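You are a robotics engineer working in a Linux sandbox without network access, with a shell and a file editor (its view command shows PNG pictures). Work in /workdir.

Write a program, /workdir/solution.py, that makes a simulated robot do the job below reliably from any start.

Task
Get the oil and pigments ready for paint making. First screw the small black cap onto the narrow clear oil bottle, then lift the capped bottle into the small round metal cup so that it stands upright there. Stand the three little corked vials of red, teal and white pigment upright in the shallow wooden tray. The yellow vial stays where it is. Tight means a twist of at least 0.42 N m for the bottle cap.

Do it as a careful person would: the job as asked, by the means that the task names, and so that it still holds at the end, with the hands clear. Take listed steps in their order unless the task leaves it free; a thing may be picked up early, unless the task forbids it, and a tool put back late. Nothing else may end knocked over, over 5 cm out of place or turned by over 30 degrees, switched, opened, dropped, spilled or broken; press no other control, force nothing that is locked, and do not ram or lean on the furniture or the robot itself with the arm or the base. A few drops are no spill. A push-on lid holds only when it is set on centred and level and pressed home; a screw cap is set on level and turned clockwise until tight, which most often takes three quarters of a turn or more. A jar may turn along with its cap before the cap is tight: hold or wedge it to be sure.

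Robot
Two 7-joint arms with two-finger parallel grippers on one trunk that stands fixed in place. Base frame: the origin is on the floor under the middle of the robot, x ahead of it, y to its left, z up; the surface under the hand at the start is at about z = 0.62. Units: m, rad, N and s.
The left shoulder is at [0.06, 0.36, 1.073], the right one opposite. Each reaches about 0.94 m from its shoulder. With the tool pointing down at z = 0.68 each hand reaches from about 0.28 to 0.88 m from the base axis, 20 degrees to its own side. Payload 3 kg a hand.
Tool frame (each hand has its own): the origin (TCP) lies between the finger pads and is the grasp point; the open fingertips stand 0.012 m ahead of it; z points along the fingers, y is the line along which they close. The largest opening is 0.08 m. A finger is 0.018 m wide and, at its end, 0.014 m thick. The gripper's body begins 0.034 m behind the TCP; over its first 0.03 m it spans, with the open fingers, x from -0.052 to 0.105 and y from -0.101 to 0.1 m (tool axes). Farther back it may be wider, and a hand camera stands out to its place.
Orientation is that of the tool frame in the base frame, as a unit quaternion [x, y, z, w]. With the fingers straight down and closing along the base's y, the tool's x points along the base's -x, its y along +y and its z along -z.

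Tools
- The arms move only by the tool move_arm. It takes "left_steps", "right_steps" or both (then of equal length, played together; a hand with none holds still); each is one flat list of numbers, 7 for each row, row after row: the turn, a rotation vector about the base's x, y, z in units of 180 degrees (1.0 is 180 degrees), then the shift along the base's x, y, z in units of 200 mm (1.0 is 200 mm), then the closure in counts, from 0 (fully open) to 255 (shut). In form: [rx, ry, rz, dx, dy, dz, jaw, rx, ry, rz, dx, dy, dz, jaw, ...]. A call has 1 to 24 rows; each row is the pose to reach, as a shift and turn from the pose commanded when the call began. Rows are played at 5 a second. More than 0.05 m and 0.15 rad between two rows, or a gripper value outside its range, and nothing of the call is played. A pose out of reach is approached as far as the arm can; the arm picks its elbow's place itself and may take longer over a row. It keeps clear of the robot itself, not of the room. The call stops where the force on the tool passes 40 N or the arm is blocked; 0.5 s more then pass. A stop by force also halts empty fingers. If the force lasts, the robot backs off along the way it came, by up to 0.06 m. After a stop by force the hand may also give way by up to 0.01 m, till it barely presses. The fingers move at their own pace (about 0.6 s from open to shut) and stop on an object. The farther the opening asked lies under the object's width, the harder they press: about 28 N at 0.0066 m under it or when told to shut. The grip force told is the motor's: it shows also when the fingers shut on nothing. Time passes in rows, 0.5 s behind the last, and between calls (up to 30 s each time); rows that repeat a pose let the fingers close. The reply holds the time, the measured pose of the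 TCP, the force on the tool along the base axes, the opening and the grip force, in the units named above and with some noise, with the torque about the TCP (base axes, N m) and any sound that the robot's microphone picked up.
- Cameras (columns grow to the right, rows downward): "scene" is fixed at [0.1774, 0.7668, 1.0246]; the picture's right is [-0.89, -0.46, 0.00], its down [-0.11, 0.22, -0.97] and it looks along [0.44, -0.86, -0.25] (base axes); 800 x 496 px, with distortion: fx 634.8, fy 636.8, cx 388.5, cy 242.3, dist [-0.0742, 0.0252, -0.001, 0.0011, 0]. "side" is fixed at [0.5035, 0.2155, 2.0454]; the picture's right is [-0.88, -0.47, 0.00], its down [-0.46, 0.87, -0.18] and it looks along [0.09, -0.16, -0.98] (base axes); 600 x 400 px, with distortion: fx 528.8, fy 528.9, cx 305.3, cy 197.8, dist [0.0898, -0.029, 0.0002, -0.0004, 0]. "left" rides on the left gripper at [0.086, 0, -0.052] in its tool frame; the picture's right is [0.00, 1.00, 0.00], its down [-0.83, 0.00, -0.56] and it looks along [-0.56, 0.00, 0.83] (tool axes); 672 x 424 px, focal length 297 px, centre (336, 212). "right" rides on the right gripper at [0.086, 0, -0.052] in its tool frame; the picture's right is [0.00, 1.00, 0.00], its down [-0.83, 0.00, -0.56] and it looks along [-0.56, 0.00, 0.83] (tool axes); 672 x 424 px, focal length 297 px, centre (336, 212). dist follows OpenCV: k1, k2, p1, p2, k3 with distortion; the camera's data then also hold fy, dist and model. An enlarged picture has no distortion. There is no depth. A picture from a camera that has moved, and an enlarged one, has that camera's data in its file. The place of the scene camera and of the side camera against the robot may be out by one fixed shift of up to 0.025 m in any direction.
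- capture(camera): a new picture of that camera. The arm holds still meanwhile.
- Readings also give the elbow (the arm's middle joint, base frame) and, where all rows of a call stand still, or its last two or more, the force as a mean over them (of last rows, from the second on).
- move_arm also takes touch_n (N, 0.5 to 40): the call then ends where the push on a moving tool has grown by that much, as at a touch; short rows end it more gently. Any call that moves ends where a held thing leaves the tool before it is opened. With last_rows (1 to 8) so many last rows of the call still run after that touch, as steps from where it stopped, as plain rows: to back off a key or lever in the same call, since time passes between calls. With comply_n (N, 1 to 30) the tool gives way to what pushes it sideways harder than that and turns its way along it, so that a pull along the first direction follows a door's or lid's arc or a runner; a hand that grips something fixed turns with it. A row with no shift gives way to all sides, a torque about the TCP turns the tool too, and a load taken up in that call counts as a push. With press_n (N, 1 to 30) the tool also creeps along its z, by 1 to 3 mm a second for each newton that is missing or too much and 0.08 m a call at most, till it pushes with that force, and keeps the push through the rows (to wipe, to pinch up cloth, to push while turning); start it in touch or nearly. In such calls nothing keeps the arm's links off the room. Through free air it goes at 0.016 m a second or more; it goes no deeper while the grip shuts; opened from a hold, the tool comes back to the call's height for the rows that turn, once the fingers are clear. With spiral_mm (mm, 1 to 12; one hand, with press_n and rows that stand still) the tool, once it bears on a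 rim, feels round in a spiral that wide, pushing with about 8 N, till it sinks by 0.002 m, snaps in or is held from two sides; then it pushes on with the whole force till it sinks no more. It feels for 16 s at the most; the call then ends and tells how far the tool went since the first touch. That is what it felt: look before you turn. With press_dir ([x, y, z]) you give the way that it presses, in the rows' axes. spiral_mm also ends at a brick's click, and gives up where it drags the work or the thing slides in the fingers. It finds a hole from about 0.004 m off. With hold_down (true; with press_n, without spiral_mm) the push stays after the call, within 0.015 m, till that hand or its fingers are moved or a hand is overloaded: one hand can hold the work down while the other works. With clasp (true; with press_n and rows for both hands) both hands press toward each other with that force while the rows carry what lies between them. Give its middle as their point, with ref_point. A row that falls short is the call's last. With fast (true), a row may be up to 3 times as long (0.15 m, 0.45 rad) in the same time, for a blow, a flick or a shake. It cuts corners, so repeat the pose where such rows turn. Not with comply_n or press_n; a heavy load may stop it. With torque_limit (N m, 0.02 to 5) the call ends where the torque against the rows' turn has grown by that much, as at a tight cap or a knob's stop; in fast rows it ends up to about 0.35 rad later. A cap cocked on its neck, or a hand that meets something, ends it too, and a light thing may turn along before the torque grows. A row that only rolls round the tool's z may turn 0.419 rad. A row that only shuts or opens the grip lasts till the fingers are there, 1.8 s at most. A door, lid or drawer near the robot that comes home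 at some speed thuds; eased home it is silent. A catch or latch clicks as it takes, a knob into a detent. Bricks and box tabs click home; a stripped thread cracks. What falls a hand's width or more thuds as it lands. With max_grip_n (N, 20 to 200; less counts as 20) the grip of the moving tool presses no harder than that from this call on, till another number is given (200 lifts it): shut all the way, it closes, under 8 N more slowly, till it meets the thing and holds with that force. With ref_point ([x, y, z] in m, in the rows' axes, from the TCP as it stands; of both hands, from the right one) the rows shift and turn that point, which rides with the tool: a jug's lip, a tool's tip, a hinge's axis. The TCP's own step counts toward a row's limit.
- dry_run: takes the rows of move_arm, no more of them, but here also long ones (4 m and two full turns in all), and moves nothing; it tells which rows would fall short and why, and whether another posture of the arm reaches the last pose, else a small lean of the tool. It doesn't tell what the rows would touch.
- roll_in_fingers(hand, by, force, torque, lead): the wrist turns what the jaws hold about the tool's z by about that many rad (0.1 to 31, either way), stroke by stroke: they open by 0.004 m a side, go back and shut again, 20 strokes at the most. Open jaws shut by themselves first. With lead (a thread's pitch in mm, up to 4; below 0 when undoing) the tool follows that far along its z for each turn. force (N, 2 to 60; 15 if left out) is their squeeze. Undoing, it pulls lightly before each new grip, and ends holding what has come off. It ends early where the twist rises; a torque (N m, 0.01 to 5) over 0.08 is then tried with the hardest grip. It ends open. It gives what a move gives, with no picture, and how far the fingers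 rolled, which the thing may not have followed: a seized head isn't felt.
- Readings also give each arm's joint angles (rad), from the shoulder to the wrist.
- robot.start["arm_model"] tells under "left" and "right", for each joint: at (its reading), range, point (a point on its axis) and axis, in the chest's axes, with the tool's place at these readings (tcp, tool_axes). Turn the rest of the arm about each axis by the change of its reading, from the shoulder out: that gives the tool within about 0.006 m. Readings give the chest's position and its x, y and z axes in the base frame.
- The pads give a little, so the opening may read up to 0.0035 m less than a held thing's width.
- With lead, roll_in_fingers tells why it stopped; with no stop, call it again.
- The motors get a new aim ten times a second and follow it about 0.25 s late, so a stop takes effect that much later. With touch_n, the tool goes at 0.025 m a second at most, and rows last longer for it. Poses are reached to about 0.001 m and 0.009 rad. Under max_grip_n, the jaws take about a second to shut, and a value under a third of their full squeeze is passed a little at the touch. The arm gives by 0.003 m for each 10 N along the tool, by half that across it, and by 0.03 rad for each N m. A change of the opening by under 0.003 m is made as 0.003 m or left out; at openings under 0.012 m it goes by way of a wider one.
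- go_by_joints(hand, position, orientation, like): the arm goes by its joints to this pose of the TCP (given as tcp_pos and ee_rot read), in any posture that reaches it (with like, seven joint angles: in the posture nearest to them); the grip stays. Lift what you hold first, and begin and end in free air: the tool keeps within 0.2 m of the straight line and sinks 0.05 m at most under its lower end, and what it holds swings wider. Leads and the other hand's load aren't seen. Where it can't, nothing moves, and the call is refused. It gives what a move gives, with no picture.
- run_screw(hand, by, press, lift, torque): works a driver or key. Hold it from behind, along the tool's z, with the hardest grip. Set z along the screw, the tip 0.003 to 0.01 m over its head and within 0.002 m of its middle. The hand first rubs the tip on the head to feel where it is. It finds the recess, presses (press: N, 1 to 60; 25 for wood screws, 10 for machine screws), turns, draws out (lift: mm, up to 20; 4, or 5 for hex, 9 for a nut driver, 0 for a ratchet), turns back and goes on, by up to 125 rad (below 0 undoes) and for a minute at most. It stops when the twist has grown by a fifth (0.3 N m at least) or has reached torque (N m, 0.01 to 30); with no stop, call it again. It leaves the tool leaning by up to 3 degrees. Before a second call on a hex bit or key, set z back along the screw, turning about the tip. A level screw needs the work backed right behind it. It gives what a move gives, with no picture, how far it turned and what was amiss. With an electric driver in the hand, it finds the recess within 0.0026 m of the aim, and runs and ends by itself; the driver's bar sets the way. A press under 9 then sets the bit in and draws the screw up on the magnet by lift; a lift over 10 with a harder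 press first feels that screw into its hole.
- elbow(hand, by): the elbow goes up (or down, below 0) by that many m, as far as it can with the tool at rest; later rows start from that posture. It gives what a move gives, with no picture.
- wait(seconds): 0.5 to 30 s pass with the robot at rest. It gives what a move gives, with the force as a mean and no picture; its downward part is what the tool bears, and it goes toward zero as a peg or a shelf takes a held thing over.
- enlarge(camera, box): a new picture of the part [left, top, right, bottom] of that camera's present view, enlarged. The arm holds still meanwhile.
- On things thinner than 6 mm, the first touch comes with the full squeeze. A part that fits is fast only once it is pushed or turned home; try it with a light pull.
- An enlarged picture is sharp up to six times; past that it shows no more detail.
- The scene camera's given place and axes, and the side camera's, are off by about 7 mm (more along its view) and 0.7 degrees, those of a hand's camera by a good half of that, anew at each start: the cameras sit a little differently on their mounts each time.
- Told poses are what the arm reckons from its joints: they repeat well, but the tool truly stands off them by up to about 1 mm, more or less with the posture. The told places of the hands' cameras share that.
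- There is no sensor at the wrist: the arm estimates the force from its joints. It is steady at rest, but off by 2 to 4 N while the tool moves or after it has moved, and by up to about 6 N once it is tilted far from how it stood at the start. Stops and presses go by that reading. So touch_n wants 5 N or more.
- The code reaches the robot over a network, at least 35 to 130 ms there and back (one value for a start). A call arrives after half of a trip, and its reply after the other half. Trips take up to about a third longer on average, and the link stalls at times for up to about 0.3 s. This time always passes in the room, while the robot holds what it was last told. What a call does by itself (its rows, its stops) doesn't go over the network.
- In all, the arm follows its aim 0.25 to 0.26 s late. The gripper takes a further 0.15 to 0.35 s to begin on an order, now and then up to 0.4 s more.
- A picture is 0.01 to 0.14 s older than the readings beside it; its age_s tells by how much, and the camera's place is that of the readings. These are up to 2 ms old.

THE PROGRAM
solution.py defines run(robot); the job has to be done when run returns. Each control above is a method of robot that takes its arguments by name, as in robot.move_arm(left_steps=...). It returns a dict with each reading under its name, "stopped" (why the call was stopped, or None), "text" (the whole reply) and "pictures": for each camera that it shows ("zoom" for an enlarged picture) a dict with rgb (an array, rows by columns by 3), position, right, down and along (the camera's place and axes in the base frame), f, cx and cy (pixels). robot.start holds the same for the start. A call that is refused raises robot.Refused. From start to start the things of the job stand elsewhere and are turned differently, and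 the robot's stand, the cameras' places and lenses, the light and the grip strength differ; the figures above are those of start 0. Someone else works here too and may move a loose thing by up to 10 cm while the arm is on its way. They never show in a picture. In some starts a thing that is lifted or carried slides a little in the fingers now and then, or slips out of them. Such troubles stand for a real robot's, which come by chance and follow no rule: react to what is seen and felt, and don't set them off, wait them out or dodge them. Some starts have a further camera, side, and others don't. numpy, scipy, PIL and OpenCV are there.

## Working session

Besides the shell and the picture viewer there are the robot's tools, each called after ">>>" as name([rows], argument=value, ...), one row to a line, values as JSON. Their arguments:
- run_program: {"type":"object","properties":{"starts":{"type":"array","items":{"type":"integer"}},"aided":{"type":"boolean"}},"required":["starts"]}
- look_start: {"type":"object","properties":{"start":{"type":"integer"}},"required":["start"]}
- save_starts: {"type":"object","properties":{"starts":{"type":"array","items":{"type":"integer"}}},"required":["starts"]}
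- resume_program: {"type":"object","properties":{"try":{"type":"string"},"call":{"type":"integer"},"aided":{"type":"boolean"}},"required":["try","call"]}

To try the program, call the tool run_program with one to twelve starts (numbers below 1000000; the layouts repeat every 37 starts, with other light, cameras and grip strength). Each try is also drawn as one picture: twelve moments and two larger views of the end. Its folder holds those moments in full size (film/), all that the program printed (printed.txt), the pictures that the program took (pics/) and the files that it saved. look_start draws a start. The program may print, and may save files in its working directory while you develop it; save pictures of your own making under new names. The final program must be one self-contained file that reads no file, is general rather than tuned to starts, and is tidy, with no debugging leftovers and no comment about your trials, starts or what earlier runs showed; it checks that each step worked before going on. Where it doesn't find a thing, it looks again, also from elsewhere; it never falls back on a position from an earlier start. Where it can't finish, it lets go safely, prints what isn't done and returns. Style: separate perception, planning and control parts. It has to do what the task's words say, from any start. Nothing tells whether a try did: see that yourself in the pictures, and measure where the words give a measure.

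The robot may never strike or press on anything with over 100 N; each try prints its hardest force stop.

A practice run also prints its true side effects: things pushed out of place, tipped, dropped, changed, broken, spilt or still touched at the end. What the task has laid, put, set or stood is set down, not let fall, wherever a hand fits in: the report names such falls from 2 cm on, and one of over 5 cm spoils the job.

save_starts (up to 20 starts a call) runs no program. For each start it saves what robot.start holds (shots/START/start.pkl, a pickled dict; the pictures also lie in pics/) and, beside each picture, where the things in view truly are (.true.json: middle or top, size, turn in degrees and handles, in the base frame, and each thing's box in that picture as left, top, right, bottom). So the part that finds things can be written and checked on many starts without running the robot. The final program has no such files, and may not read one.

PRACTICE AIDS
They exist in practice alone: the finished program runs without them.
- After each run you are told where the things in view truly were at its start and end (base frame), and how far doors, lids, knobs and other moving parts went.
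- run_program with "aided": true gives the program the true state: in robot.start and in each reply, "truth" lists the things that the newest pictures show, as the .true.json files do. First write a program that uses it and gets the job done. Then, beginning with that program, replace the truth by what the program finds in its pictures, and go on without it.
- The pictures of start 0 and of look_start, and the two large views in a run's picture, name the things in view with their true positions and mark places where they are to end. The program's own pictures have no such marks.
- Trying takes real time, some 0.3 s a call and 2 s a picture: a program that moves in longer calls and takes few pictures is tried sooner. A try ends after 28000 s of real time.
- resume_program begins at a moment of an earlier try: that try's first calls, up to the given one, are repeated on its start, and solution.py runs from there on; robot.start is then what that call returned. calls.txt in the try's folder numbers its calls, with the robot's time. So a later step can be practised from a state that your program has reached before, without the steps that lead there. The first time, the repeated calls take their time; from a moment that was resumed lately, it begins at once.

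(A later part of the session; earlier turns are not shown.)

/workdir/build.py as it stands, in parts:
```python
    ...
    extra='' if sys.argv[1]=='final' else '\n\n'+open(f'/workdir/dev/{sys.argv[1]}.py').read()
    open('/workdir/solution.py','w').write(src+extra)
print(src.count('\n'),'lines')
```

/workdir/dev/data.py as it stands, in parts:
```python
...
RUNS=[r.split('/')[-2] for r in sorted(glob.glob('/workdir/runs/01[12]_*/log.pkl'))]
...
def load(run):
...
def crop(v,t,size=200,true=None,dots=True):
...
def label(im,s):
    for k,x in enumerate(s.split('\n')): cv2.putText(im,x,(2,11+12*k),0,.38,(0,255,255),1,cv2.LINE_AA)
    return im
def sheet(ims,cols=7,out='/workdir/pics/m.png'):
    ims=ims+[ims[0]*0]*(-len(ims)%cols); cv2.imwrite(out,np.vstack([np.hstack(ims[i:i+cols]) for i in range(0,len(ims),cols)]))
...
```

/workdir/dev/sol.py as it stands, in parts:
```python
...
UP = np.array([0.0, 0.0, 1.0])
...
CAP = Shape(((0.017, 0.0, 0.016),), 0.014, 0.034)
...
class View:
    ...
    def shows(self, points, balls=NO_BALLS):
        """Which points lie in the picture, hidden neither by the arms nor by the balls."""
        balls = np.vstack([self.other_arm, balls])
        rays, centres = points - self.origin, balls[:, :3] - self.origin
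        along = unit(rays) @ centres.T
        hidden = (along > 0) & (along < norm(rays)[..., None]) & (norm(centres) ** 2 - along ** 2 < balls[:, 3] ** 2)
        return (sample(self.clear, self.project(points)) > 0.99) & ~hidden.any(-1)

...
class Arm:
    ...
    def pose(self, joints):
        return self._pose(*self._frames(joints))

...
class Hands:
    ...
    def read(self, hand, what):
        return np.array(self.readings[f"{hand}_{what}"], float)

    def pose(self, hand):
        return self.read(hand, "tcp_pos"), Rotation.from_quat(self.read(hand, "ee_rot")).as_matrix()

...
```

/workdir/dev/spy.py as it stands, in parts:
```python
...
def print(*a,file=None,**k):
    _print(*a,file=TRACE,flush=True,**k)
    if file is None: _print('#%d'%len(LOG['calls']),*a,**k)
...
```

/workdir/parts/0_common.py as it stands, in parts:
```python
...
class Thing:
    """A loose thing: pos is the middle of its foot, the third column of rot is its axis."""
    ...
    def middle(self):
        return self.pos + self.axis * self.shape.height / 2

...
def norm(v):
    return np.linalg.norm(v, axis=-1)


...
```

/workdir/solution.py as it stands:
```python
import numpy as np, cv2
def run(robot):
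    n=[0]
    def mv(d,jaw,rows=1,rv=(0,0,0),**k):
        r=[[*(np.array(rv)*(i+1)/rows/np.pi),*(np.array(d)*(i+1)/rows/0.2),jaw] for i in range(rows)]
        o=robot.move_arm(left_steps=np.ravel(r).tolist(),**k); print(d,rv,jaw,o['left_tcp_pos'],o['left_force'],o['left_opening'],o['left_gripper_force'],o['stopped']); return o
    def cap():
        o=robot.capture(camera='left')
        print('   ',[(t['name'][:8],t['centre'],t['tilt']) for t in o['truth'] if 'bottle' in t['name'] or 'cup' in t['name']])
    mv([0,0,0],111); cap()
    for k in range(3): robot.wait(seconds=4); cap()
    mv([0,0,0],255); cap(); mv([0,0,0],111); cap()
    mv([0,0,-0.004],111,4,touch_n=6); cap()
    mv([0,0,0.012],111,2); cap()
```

>>> resume_program(try="012_start1", call=96, aided=true)

```text
start 1: the program ran to its end; ended at 201 s after 16 calls; force stops 0; side effects: oil bottle/cap is still touched; picture: runs/015_start1/film.png
truly, at the start (base frame, m): linseed oil bottle middle [0.499, 0.283, 0.704], turned -112.0 degrees; medium cup middle [0.451, 0.134, 0.65], turned -15.0 degrees; pigment vial middle [0.503, -0.064, 0.648], turned 42.0 degrees; vial tray middle [0.86, -0.13, 0.635], turned 162.0 degrees; pigment vial middle [0.423, -0.044, 0.648], turned -85.0 degrees; pigment vial middle [0.36, -0.35, 0.648], turned 39.0 degrees; desk fan vanes middle [0.755, 0.207, 0.885], turned to 0.0 degrees (shut 0.0, open 180.0); desk fan middle [0.795, 0.222, 0.819], turned -70.0 degrees; blue paint swatch middle [0.393, 0.56, 0.852], turned -90.0 degrees; desk fan speed dial middle [0.729, 0.198, 0.667], turned to 0.0 degrees (shut 0.0, open 120.0); light box dimmer dial middle [0.466, 0.62, 0.895], turned to 0.0 degrees (shut 0.0, open 120.0); bottle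 cap middle [0.51, 0.01, 0.628], turned 0.0 degrees
truly, at the end (base frame, m): linseed oil bottle middle [0.447, 0.13, 0.723], turned -145.0 degrees; medium cup middle [0.45, 0.133, 0.65], turned -15.0 degrees; pigment vial middle [0.503, -0.064, 0.648], turned 42.0 degrees; vial tray middle [0.86, -0.13, 0.635], turned 162.0 degrees; pigment vial middle [0.423, -0.044, 0.648], turned -85.0 degrees; pigment vial middle [0.36, -0.35, 0.648], turned 39.0 degrees; bottle cap middle [0.447, 0.13, 0.803], turned 124.0 degrees; desk fan speed dial middle [0.729, 0.198, 0.667], turned to 0.0 degrees (shut 0.0, open 120.0); desk fan vanes middle [0.755, 0.207, 0.885], turned to 0.0 degrees (shut 0.0, open 180.0); top plan chest drawer middle [0.549, -0.08, 0.532], slid to 0.0 (shut 0.0, open 0.613); desk fan middle [0.795, 0.222, 0.819], turned -70.0 degrees; blue paint swatch middle [0.393, 0.56, 0.852], turned -90.0 degrees; second plan chest drawer middle [0.549, -0.08, 0.431], slid to 0.0 (shut 0.0, open 0.613)
truly, parts that move: desk fan vanes turns from 0 (shut) to 180 (open) degrees: 0 at the start, 0 to 0 on the way, 0 at the end; desk fan speed dial turns from 0 (shut) to 120 (open) degrees: 0 at the start, 0 to 0 on the way, 0 at the end; light box dimmer dial turns from 0 (shut) to 120 (open) degrees: 0 at the start, 0 to 0 on the way, 0 at the end; top plan chest drawer slides from 0 (shut) to 613 (open) mm: 0 at the start, 0 to 0 on the way, 0 at the end; second plan chest drawer slides from 0 (shut) to 613 (open) mm: 0 at the start, 0 to 0 on the way, 0 at the end
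[0, 0, 0] (0, 0, 0) 111 [0.4509, 0.1339, 0.7918] [-0.3, -0.2, 0.4] 0.0448 0.1 None
    [('linseed ', [0.448, 0.13, 0.712], 1), ('medium c', [0.451, 0.134, 0.65], 0), ('bottle c', [0.448, 0.129, 0.792], 1)]
    [('linseed ', [0.448, 0.13, 0.712], 1), ('medium c', [0.451, 0.134, 0.65], 0), ('bottle c', [0.448, 0.129, 0.792], 1)]
    [('linseed ', [0.448, 0.13, 0.712], 1), ('medium c', [0.451, 0.134, 0.65], 0), ('bottle c', [0.448, 0.129, 0.792], 1)]
    [('linseed ', [0.448, 0.13, 0.712], 1), ('medium c', [0.451, 0.134, 0.65], 0), ('bottle c', [0.448, 0.129, 0.792], 1)]
[0, 0, 0] (0, 0, 0) 255 [0.4507, 0.134, 0.7917] [-0.9, 0.3, 1.6] 0.0325 32.0 None
    [('linseed ', [0.451, 0.135, 0.712], 0), ('medium c', [0.451, 0.134, 0.65], 0), ('bottle c', [0.451, 0.135, 0.792], 0)]
[0, 0, 0] (0, 0, 0) 111 [0.4508, 0.134, 0.7917] [-0.6, 0.5, 1.7] 0.0444 0.0 None
    [('linseed ', [0.448, 0.13, 0.712], 1), ('medium c', [0.451, 0.134, 0.65], 0), ('bottle c', [0.448, 0.13, 0.792], 1)]
[0, 0, -0.004] (0, 0, 0) 111 [0.451, 0.134, 0.7917] [-0.9, 0.8, 2.0] 0.0444 0.0 stopped in row 4 (left hand): the force on the tool changed by as much as was asked; the commanded pose now lies on the row's line, as far along as the tool got
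    [('linseed ', [0.448, 0.13, 0.712], 1), ('medium c', [0.451, 0.134, 0.65], 0), ('bottle c', [0.448, 0.129, 0.792], 1)]
[0, 0, 0.012] (0, 0, 0) 111 [0.4505, 0.1343, 0.8026] [-0.6, -0.1, -2.3] 0.0448 0.0 None
    [('linseed ', [0.447, 0.13, 0.723], 0), ('medium c', [0.45, 0.133, 0.65], 0), ('bottle c', [0.447, 0.13, 0.803], 0)]
```

```bash
cd /workdir && python3 - <<'EOF'
s=open('solution.py').read()
s=s[:s.index("    mv([0,0,0],111); cap()")]
s+="""    cap(); mv([0,0,0],111); cap()
    for k in range(4):
        mv([0,0,0],255); mv([0,0,0],111); cap()
"""
open('solution.py','w').write(s)
EOF
```

```text
(no output)
```

>>> resume_program(try="012_start1", call=89, aided=true)

```text
start 1: the program ran to its end; ended at 181 s after 15 calls; force stops 0; side effects: oil bottle/cap is still touched; picture: runs/016_start1/film.png
truly, at the start (base frame, m): linseed oil bottle middle [0.499, 0.283, 0.704], turned -112.0 degrees; medium cup middle [0.451, 0.134, 0.65], turned -15.0 degrees; pigment vial middle [0.503, -0.064, 0.648], turned 42.0 degrees; vial tray middle [0.86, -0.13, 0.635], turned 162.0 degrees; pigment vial middle [0.423, -0.044, 0.648], turned -85.0 degrees; pigment vial middle [0.36, -0.35, 0.648], turned 39.0 degrees; desk fan vanes middle [0.755, 0.207, 0.885], turned to 0.0 degrees (shut 0.0, open 180.0); desk fan middle [0.795, 0.222, 0.819], turned -70.0 degrees; blue paint swatch middle [0.393, 0.56, 0.852], turned -90.0 degrees; desk fan speed dial middle [0.729, 0.198, 0.667], turned to 0.0 degrees (shut 0.0, open 120.0); light box dimmer dial middle [0.466, 0.62, 0.895], turned to 0.0 degrees (shut 0.0, open 120.0); bottle cap middle [0.51, 0.01, 0.628], turned 0.0 degrees
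truly, at the end (base frame, m): linseed oil bottle middle [0.627, -0.06, 0.704], turned -145.0 degrees; medium cup middle [0.451, 0.134, 0.65], turned -15.0 degrees; pigment vial middle [0.503, -0.064, 0.648], turned 42.0 degrees; vial tray middle [0.86, -0.13, 0.635], turned 162.0 degrees; pigment vial middle [0.423, -0.044, 0.648], turned -85.0 degrees; pigment vial middle [0.36, -0.35, 0.648], turned 39.0 degrees; bottle cap middle [0.627, -0.061, 0.784], turned 124.0 degrees; top plan chest drawer middle [0.549, -0.08, 0.532], slid to 0.0 (shut 0.0, open 0.613); desk fan speed dial middle [0.729, 0.198, 0.667], turned to 0.0 degrees (shut 0.0, open 120.0); desk fan vanes middle [0.755, 0.207, 0.885], turned to 0.0 degrees (shut 0.0, open 180.0); desk fan middle [0.795, 0.222, 0.819], turned -70.0 degrees; pigment vial middle [0.69, -0.35, 0.648], turned 0.0 degrees; desk fan plug middle [0.978, 0.0, 0.8], turned -90.0 degrees; second plan chest drawer middle [0.549, -0.08, 0.431], slid to 0.0 (shut 0.0, open 0.613); desk fan cord middle [0.95, 0.091, 0.649]; radio middle [0.872, -0.4, 0.716], turned -90.0 degrees
truly, parts that move: desk fan vanes turns from 0 (shut) to 180 (open) degrees: 0 at the start, 0 to 0 on the way, 0 at the end; desk fan speed dial turns from 0 (shut) to 120 (open) degrees: 0 at the start, 0 to 0 on the way, 0 at the end; light box dimmer dial turns from 0 (shut) to 120 (open) degrees: 0 at the start, 0 to 0 on the way, 0 at the end; top plan chest drawer slides from 0 (shut) to 613 (open) mm: 0 at the start, 0 to 0 on the way, 0 at the end; second plan chest drawer slides from 0 (shut) to 613 (open) mm: 0 at the start, 0 to 0 on the way, 0 at the end; third plan chest drawer slides from 0 (shut) to 613 (open) mm: 0 at the start, 0 to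 0 on the way, 0 at the end
    [('linseed ', [0.63, -0.057, 0.704], 0), ('medium c', [0.451, 0.134, 0.65], 0), ('bottle c', [0.63, -0.057, 0.784], 0)]
[0, 0, 0] (0, 0, 0) 111 [0.63, -0.0572, 0.784] [-1.8, 0.7, 0.5] 0.0448 0.1 None
    [('linseed ', [0.628, -0.059, 0.705], 2), ('medium c', [0.451, 0.134, 0.65], 0), ('bottle c', [0.627, -0.061, 0.784], 2)]
[0, 0, 0] (0, 0, 0) 255 [0.6295, -0.0569, 0.7838] [-0.2, -0.2, 0.2] 0.0325 32.2 None
[0, 0, 0] (0, 0, 0) 111 [0.6295, -0.0569, 0.7839] [-0.2, 0.6, 0.5] 0.0455 0.1 None
    [('linseed ', [0.628, -0.059, 0.705], 2), ('medium c', [0.451, 0.134, 0.65], 0), ('bottle c', [0.626, -0.061, 0.784], 2)]
[0, 0, 0] (0, 0, 0) 255 [0.6296, -0.0568, 0.7838] [-0.8, 0.3, 0.1] 0.0325 32.0 None
[0, 0, 0] (0, 0, 0) 111 [0.6296, -0.0568, 0.7839] [-0.6, 0.7, 0.7] 0.0455 0.0 None
    [('linseed ', [0.628, -0.06, 0.705], 2), ('medium c', [0.451, 0.134, 0.65], 0), ('bottle c', [0.627, -0.061, 0.784], 1)]
[0, 0, 0] (0, 0, 0) 255 [0.6296, -0.0569, 0.7838] [-1.6, -0.6, 0.8] 0.0325 31.8 None
[0, 0, 0] (0, 0, 0) 111 [0.6297, -0.0568, 0.7839] [-0.9, -0.4, 1.0] 0.0455 0.0 None
    [('linseed ', [0.628, -0.059, 0.705], 2), ('medium c', [0.451, 0.134, 0.65], 0), ('bottle c', [0.627, -0.061, 0.784], 2)]
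[0, 0, 0] (0, 0, 0) 255 [0.6298, -0.057, 0.7838] [-0.9, -1.1, 0.4] 0.0325 32.0 None
[0, 0, 0] (0, 0, 0) 111 [0.6299, -0.0569, 0.7838] [-0.5, -1.1, 0.5] 0.0455 0.0 None
    [('linseed ', [0.627, -0.06, 0.704], 1), ('medium c', [0.451, 0.134, 0.65], 0), ('bottle c', [0.627, -0.061, 0.784], 1)]
```

```bash
cd /workdir && cat > solution.py <<'EOF'
import numpy as np, cv2
def run(robot):
    def mv(d,jaw,rows=1,rv=(0,0,0),say=False,**k):
        r=[[*(np.array(rv)*(i+1)/rows/np.pi),*(np.array(d)*(i+1)/rows/0.2),jaw] for i in range(rows)]
        o=robot.move_arm(left_steps=np.ravel(r).tolist(),**k)
        if say: print(d,rv,jaw,k,o['t'],o['left_tcp_pos'],o['left_force'],o['left_opening'],o['left_gripper_force'],(o['stopped'] or '')[:30])
        return o
    def cap(tag=''):
        o=robot.capture(camera='left')
        print('   ',tag,[(t['centre'],t['tilt']) for t in o['truth'] if 'cap' in t['name']])
    cap()
    for k in range(4):
        mv([0,0,0],255,max_grip_n=25,say=not k); mv([0,0,0],82); cap('25N')
    for k in range(3):
        mv([0,0,0],255,max_grip_n=60,say=not k); mv([0,0,0],82); cap('60N')
    mv([0,0,0],82,max_grip_n=200)
    for k in range(3):
        mv([0,0,0],134); mv([0,0,0],255,say=not k); mv([0,0,0],82); cap('2stage')
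    for k in range(4):
        mv([0,0,0],255); mv([0,0,0],82); cap('plain')
EOF
```

```text
(no output)
```

>>> resume_program(try="012_start1", call=88, aided=true)

```text
start 1: the program ran to its end; ended at 209 s after 47 calls; force stops 0; side effects: oil bottle/cap is still touched; picture: runs/017_start1/film.png
truly, at the start (base frame, m): linseed oil bottle middle [0.499, 0.283, 0.704], turned -112.0 degrees; medium cup middle [0.451, 0.134, 0.65], turned -15.0 degrees; pigment vial middle [0.503, -0.064, 0.648], turned 42.0 degrees; vial tray middle [0.86, -0.13, 0.635], turned 162.0 degrees; pigment vial middle [0.423, -0.044, 0.648], turned -85.0 degrees; pigment vial middle [0.36, -0.35, 0.648], turned 39.0 degrees; desk fan vanes middle [0.755, 0.207, 0.885], turned to 0.0 degrees (shut 0.0, open 180.0); desk fan middle [0.795, 0.222, 0.819], turned -70.0 degrees; blue paint swatch middle [0.393, 0.56, 0.852], turned -90.0 degrees; desk fan speed dial middle [0.729, 0.198, 0.667], turned to 0.0 degrees (shut 0.0, open 120.0); light box dimmer dial middle [0.466, 0.62, 0.895], turned to 0.0 degrees (shut 0.0, open 120.0); bottle cap middle [0.51, 0.01, 0.628], turned 0.0 degrees
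truly, at the end (base frame, m): linseed oil bottle middle [0.627, -0.06, 0.705], turned -145.0 degrees; medium cup middle [0.451, 0.134, 0.65], turned -15.0 degrees; pigment vial middle [0.503, -0.064, 0.648], turned 42.0 degrees; vial tray middle [0.86, -0.13, 0.635], turned 162.0 degrees; pigment vial middle [0.423, -0.044, 0.648], turned -85.0 degrees; pigment vial middle [0.36, -0.35, 0.648], turned 39.0 degrees; bottle cap middle [0.625, -0.065, 0.785], turned 124.0 degrees; top plan chest drawer middle [0.549, -0.08, 0.532], slid to 0.0 (shut 0.0, open 0.613); desk fan speed dial middle [0.729, 0.198, 0.667], turned to 0.0 degrees (shut 0.0, open 120.0); desk fan vanes middle [0.755, 0.207, 0.885], turned to 0.0 degrees (shut 0.0, open 180.0); desk fan middle [0.795, 0.222, 0.819], turned -70.0 degrees; pigment vial middle [0.69, -0.35, 0.648], turned 0.0 degrees; desk fan plug middle [0.978, 0.0, 0.8], turned -90.0 degrees; second plan chest drawer middle [0.549, -0.08, 0.431], slid to 0.0 (shut 0.0, open 0.613); desk fan cord middle [0.95, 0.091, 0.649]; radio middle [0.872, -0.4, 0.716], turned -90.0 degrees
truly, parts that move: desk fan vanes turns from 0 (shut) to 180 (open) degrees: 0 at the start, 0 to 0 on the way, 0 at the end; desk fan speed dial turns from 0 (shut) to 120 (open) degrees: 0 at the start, 0 to 0 on the way, 0 at the end; light box dimmer dial turns from 0 (shut) to 120 (open) degrees: 0 at the start, 0 to 0 on the way, 0 at the end; top plan chest drawer slides from 0 (shut) to 613 (open) mm: 0 at the start, 0 to 0 on the way, 0 at the end; second plan chest drawer slides from 0 (shut) to 613 (open) mm: 0 at the start, 0 to 0 on the way, 0 at the end; third plan chest drawer slides from 0 (shut) to 613 (open) mm: 0 at the start, 0 to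 0 on the way, 0 at the end
     [([0.63, -0.057, 0.784], 0)]
[0, 0, 0] (0, 0, 0) 255 {'max_grip_n': 25} 168.8 [0.63, -0.0573, 0.784] [-1.7, 0.1, 0.5] 0.0333 25.7 
    25N [([0.63, -0.057, 0.784], 0)]
    25N [([0.625, -0.065, 0.785], 3)]
    25N [([0.625, -0.066, 0.784], 2)]
    25N [([0.625, -0.065, 0.784], 3)]
[0, 0, 0] (0, 0, 0) 255 {'max_grip_n': 60} 180.0 [0.6299, -0.0572, 0.7836] [-1.0, -0.4, 0.1] 0.0325 32.2 
    60N [([0.625, -0.066, 0.785], 4)]
    60N [([0.625, -0.065, 0.785], 3)]
    60N [([0.625, -0.065, 0.785], 4)]
[0, 0, 0] (0, 0, 0) 255 {} 189.8 [0.63, -0.057, 0.7837] [-1.0, -0.2, 1.0] 0.0325 32.0 
    2stage [([0.625, -0.065, 0.785], 4)]
    2stage [([0.625, -0.065, 0.785], 4)]
    2stage [([0.625, -0.065, 0.785], 4)]
    plain [([0.625, -0.065, 0.784], 1)]
    plain [([0.625, -0.065, 0.785], 3)]
    plain [([0.625, -0.065, 0.785], 4)]
    plain [([0.625, -0.065, 0.785], 4)]
```

```bash
cd /workdir && cat > solution.py <<'EOF'
import numpy as np, cv2
from scipy.spatial.transform import Rotation as R
def run(robot):
    def mv(d,jaw,rows=1,rv=(0,0,0),say=False,**k):
        r=[[*(np.array(rv)*(i+1)/rows/np.pi),*(np.array(d)*(i+1)/rows/0.2),jaw] for i in range(rows)]
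        o=robot.move_arm(left_steps=np.ravel(r).tolist(),**k)
        if say: print(d,rv,jaw,k,o['t'],o['left_tcp_pos'],o['left_force'],o['left_opening'],o['left_gripper_force'],(o['stopped'] or '')[:30])
        return o
    def cap(tag=''):
        o=robot.capture(camera='left'); c=[(np.array(t['centre']),t['tilt']) for t in o['truth'] if 'cap' in t['name']][0]
        off=(c[0]-[0.63,-0.057,0.784])@Y; print(tag,'%.0f/%d'%(off*1e3,c[1]),end='; '); return abs(off)>0.004
    Y=R.from_quat(robot.start['left_ee_rot']).as_matrix()[:,1]; Z=np.array([0,0,1.]); O=[0,0,0]
    mv(O,82,3,Y*0.26)
    for k in range(14):
        mv(O,255); mv(O,82); cap('t15')
        if k>3: mv(O,82,1,Z*0.035)
    mv(O,82,3,-Z*0.35); mv(O,82,3,-Y*0.26); mv([0,0,0.005],82)
    for k in range(6):
        mv(O,255); mv(O,82)
        if cap('high'): break
    else:
        mv([0,0,-0.005],82)
        for k in range(6):
            mv(O,255); mv(O,82)
            if cap('plain'): break
    print()
    mv(O,111); mv(O,111,3,Y*0.15); mv(O,111,5,-Y*0.3); mv(O,111,3,Y*0.15); mv(O,255); mv(O,82); cap('rock')
    mv(O,111); mv(O,111,2,Z*0.25); mv(O,111,4,-Z*0.5); mv(O,111,2,Z*0.25); mv(O,255); mv(O,82); cap('yaw')
    mv(O,255); mv([0,0,-0.006],111,4,say=True); mv([0,0,0.006],111,4,say=True); mv(O,255); mv(O,82); cap('press')
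EOF
```

```text
(no output)
```

>>> resume_program(try="012_start1", call=88, aided=true)

```text
start 1: the program ran to its end; ended at 274 s after 113 calls; force stops 0; side effects: none; picture: runs/018_start1/film.png
truly, at the start (base frame, m): linseed oil bottle middle [0.499, 0.283, 0.704], turned -112.0 degrees; medium cup middle [0.451, 0.134, 0.65], turned -15.0 degrees; pigment vial middle [0.503, -0.064, 0.648], turned 42.0 degrees; vial tray middle [0.86, -0.13, 0.635], turned 162.0 degrees; pigment vial middle [0.423, -0.044, 0.648], turned -85.0 degrees; pigment vial middle [0.36, -0.35, 0.648], turned 39.0 degrees; desk fan vanes middle [0.755, 0.207, 0.885], turned to 0.0 degrees (shut 0.0, open 180.0); desk fan middle [0.795, 0.222, 0.819], turned -70.0 degrees; blue paint swatch middle [0.393, 0.56, 0.852], turned -90.0 degrees; desk fan speed dial middle [0.729, 0.198, 0.667], turned to 0.0 degrees (shut 0.0, open 120.0); light box dimmer dial middle [0.466, 0.62, 0.895], turned to 0.0 degrees (shut 0.0, open 120.0); bottle cap middle [0.51, 0.01, 0.628], turned 0.0 degrees
truly, at the end (base frame, m): linseed oil bottle middle [0.631, -0.057, 0.704], turned -146.0 degrees; medium cup middle [0.451, 0.134, 0.65], turned -15.0 degrees; pigment vial middle [0.503, -0.064, 0.648], turned 42.0 degrees; vial tray middle [0.86, -0.13, 0.635], turned 162.0 degrees; pigment vial middle [0.423, -0.044, 0.648], turned -85.0 degrees; pigment vial middle [0.36, -0.35, 0.648], turned 39.0 degrees; bottle cap middle [0.631, -0.057, 0.784], turned 123.0 degrees; top plan chest drawer middle [0.549, -0.08, 0.532], slid to 0.0 (shut 0.0, open 0.613); desk fan speed dial middle [0.729, 0.198, 0.667], turned to 0.0 degrees (shut 0.0, open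 120.0); desk fan vanes middle [0.755, 0.207, 0.885], turned to 0.0 degrees (shut 0.0, open 180.0); desk fan middle [0.795, 0.222, 0.819], turned -70.0 degrees; pigment vial middle [0.69, -0.35, 0.648], turned 0.0 degrees; desk fan plug middle [0.978, 0.0, 0.8], turned -90.0 degrees; second plan chest drawer middle [0.549, -0.08, 0.431], slid to 0.0 (shut 0.0, open 0.613); desk fan cord middle [0.95, 0.091, 0.649]; radio middle [0.872, -0.4, 0.716], turned -90.0 degrees
truly, parts that move: desk fan vanes turns from 0 (shut) to 180 (open) degrees: 0 at the start, 0 to 0 on the way, 0 at the end; desk fan speed dial turns from 0 (shut) to 120 (open) degrees: 0 at the start, 0 to 0 on the way, 0 at the end; light box dimmer dial turns from 0 (shut) to 120 (open) degrees: 0 at the start, 0 to 0 on the way, 0 at the end; top plan chest drawer slides from 0 (shut) to 613 (open) mm: 0 at the start, 0 to 0 on the way, 0 at the end; second plan chest drawer slides from 0 (shut) to 613 (open) mm: 0 at the start, 0 to 0 on the way, 0 at the end
t15 -1/0; t15 -1/0; t15 -1/0; t15 -1/0; t15 1/0; t15 1/0; t15 1/0; t15 1/0; t15 1/0; t15 1/0; t15 1/0; t15 1/0; t15 1/0; t15 1/0; high 1/0; high 1/0; high 1/0; high 1/0; high 1/0; high 1/0; plain 1/0; plain 1/0; plain 1/0; plain 1/0; plain 1/0; plain 1/0; 
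rock 1/0; yaw 1/0; [0, 0, -0.006] (0, 0, 0) 111 {} 270.1 [0.6299, -0.0569, 0.7778] [0.1, -0.6, 1.4] 0.0451 0.1 
[0, 0, 0.006] (0, 0, 0) 111 {} 271.4 [0.6302, -0.0571, 0.784] [-0.5, -0.3, 0.1] 0.0451 0.0 
press 1/0;
```

```bash
cd /workdir && python3 - <<'EOF'
s=open('solution.py').read()
s=s[:s.index("    mv(O,82,3,Y*0.26)")]
s+="""    mv(O,111); cap('open')
    mv(O,111,2,Y*0.12); mv(O,111,4,-Y*0.24); mv(O,111,2,Y*0.12); mv(O,82); cap('rock open')
    mv(O,255); mv(O,82); cap('again')
    mv(O,134); mv(O,134,3,Y*0.26); mv(O,134,6,-Y*0.52); mv(O,134,3,Y*0.26); mv(O,82); cap('big rock')
    mv(O,255); mv(O,82); cap('again')
    mv(O,134); mv([0,0,-0.006],134,4,say=True); mv(O,82); cap('press');  mv([0,0,0.006],82,4,say=True); cap('up')
    mv(O,255); mv(O,82); cap('again')
"""
open('solution.py','w').write(s)
EOF
```

```text
(no output)
```

>>> resume_program(try="012_start1", call=89, aided=true)

```text
start 1: the program ran to its end; ended at 196 s after 28 calls; force stops 0; side effects: oil bottle/cap is still touched; picture: runs/019_start1/film.png
truly, at the start (base frame, m): linseed oil bottle middle [0.499, 0.283, 0.704], turned -112.0 degrees; medium cup middle [0.451, 0.134, 0.65], turned -15.0 degrees; pigment vial middle [0.503, -0.064, 0.648], turned 42.0 degrees; vial tray middle [0.86, -0.13, 0.635], turned 162.0 degrees; pigment vial middle [0.423, -0.044, 0.648], turned -85.0 degrees; pigment vial middle [0.36, -0.35, 0.648], turned 39.0 degrees; desk fan vanes middle [0.755, 0.207, 0.885], turned to 0.0 degrees (shut 0.0, open 180.0); desk fan middle [0.795, 0.222, 0.819], turned -70.0 degrees; blue paint swatch middle [0.393, 0.56, 0.852], turned -90.0 degrees; desk fan speed dial middle [0.729, 0.198, 0.667], turned to 0.0 degrees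 (shut 0.0, open 120.0); light box dimmer dial middle [0.466, 0.62, 0.895], turned to 0.0 degrees (shut 0.0, open 120.0); bottle cap middle [0.51, 0.01, 0.628], turned 0.0 degrees
truly, at the end (base frame, m): linseed oil bottle middle [0.627, -0.061, 0.705], turned -145.0 degrees; medium cup middle [0.451, 0.134, 0.65], turned -15.0 degrees; pigment vial middle [0.503, -0.064, 0.648], turned 42.0 degrees; vial tray middle [0.86, -0.13, 0.635], turned 162.0 degrees; pigment vial middle [0.423, -0.044, 0.648], turned -85.0 degrees; pigment vial middle [0.36, -0.35, 0.648], turned 39.0 degrees; bottle cap middle [0.625, -0.066, 0.785], turned 124.0 degrees; top plan chest drawer middle [0.549, -0.08, 0.532], slid to 0.0 (shut 0.0, open 0.613); desk fan speed dial middle [0.729, 0.198, 0.667], turned to 0.0 degrees (shut 0.0, open 120.0); desk fan vanes middle [0.755, 0.207, 0.885], turned to 0.0 degrees (shut 0.0, open 180.0); desk fan middle [0.795, 0.222, 0.819], turned -70.0 degrees; pigment vial middle [0.69, -0.35, 0.648], turned 0.0 degrees; desk fan plug middle [0.978, 0.0, 0.8], turned -90.0 degrees; second plan chest drawer middle [0.549, -0.08, 0.431], slid to 0.0 (shut 0.0, open 0.613); desk fan cord middle [0.95, 0.091, 0.649]; radio middle [0.872, -0.4, 0.716], turned -90.0 degrees
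truly, parts that move: desk fan vanes turns from 0 (shut) to 180 (open) degrees: 0 at the start, 0 to 0 on the way, 0 at the end; desk fan speed dial turns from 0 (shut) to 120 (open) degrees: 0 at the start, 0 to 0 on the way, 0 at the end; light box dimmer dial turns from 0 (shut) to 120 (open) degrees: 0 at the start, 0 to 0 on the way, 0 at the end; top plan chest drawer slides from 0 (shut) to 613 (open) mm: 0 at the start, 0 to 0 on the way, 0 at the end; second plan chest drawer slides from 0 (shut) to 613 (open) mm: 0 at the start, 0 to 0 on the way, 0 at the end
open -5/2; rock open -9/2; again -9/3; big rock -9/0; again -9/3; [0, 0, -0.006] (0, 0, 0) 134 {} 190.1 [0.6309, -0.057, 0.7837] [-2.5, -0.2, 11.2] 0.0374 0.1 
press -9/3; [0, 0, 0.006] (0, 0, 0) 82 {} 192.9 [0.63, -0.0575, 0.7839] [-0.7, -0.3, 1.1] 0.0546 0.0 
up -10/3; again -10/4;
```

```bash
cd /workdir && cat > dev/s1.py <<'EOF'
import pickle,glob,numpy as np
from scipy.spatial.transform import Rotation as R
for f in sorted(glob.glob('/workdir/runs/01[12]_*/log.pkl')):
    L=pickle.load(open(f,'rb')); C=L['calls']; out=[]; prev=None
    for k,(n,kw,o) in enumerate(C):
        if n!='move_arm': continue
        h='left' if 'left_steps' in kw else 'right'; r=np.array(kw[h+'_steps']).reshape(-1,7)
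        if prev and prev[0]==h and prev[1]==255 and r[-1,6]<200 and 0.03<prev[2]<0.035:
            M=R.from_quat(o[h+'_ee_rot']).as_matrix(); oth='left' if h=='right' else 'right'
            out.append('%.0f/%.1f%s'%(np.array(o[h+'_force'])@M[:,1],o[h+'_gripper_force'],'' if o[oth+'_gripper_force']>10 else '(t%d)'%round(np.degrees(np.arcsin(-M[2,0])))))
        prev=(h,r[-1,6],o[h+'_opening'])
    print(f.split('/')[-2],' '.join(out))
EOF
python3 dev/s1.py
```

```text
011_start17 -0/0.1 1/0.0 -0/0.0 0/0.1(t15)
011_start22 0/0.0 -1/0.0 0/0.0 -1/0.0(t45)
011_start3 1/0.0 -1/0.0 0/0.0 -1/0.0(t30) -1/0.0(t30)
011_start6 -1/0.1 -1/0.1 0/0.0 -1/0.1(t-48)
012_start0 1/0.0 1/0.0 1/0.0 2/0.0(t0)
012_start1 -0/0.2 1/0.0 -0/0.0 -0/0.1(t0)
012_start10 -2/0.1 -1/0.0 2/0.1 1/0.1 1/0.0 -1/0.1(t15)
012_start11 -3/0.2 1/0.0 -1/0.0 0/0.0(t-45)
012_start12 1/0.0 -1/0.0 0/0.0 0/0.1(t0)
012_start13 0/0.0 -1/0.0 -0/0.2 2/0.0(t0)
012_start2 
012_start4 1/0.0 -1/0.0 -0/0.0 -0/0.1(t0)
012_start5 -2/0.1 -2/0.1 -1/0.0 -2/0.0(t-30)
012_start7 -0/0.1 -1/0.1 -1/0.0 -1/0.2(t15)
012_start8 -0/0.0 -1/0.1 -0/0.0 1/0.1(t15)
012_start9 1/0.1 0/0.0 -1/0.0 2/0.2(t-60)
```

```bash
cd /workdir
cat > dev/p9.py <<'EOF'
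from data import *
ims=[]
V,cal,wood=load('012_start2')
for v in V[10:]:
    t=[t for t in v.rec['truth'] if t['name']=='bottle cap']
    if t and t[0]['tilt']>90:
        th=Thing('cap',CAP,np.array(t[0]['centre'])-0.008*UP)
        if v.shows(th.middle[None])[0]: ims.append(label(crop(v,th,170,dots=False),'INV %d d%.2f'%(v.index,norm(v.origin-th.pos))))
for r in RUNS:
    V,cal,wood=load(r)
    c=[v for v in V[10:] if 'cap' in v.true and 'cap' not in v.carried and norm(v.pose[0]-v.true['cap'].pos)<0.11][:2]
    for v in c: ims.append(label(crop(v,v.true['cap'],170,dots=False),r[4:]))
ims=[np.uint8(255*(im/255.)**0.6) for im in ims]
sheet(ims,9)
EOF
export OMP_NUM_THREADS=1 OPENBLAS_NUM_THREADS=1; cd dev; python3 p9.py
```

```text
(no output)
```

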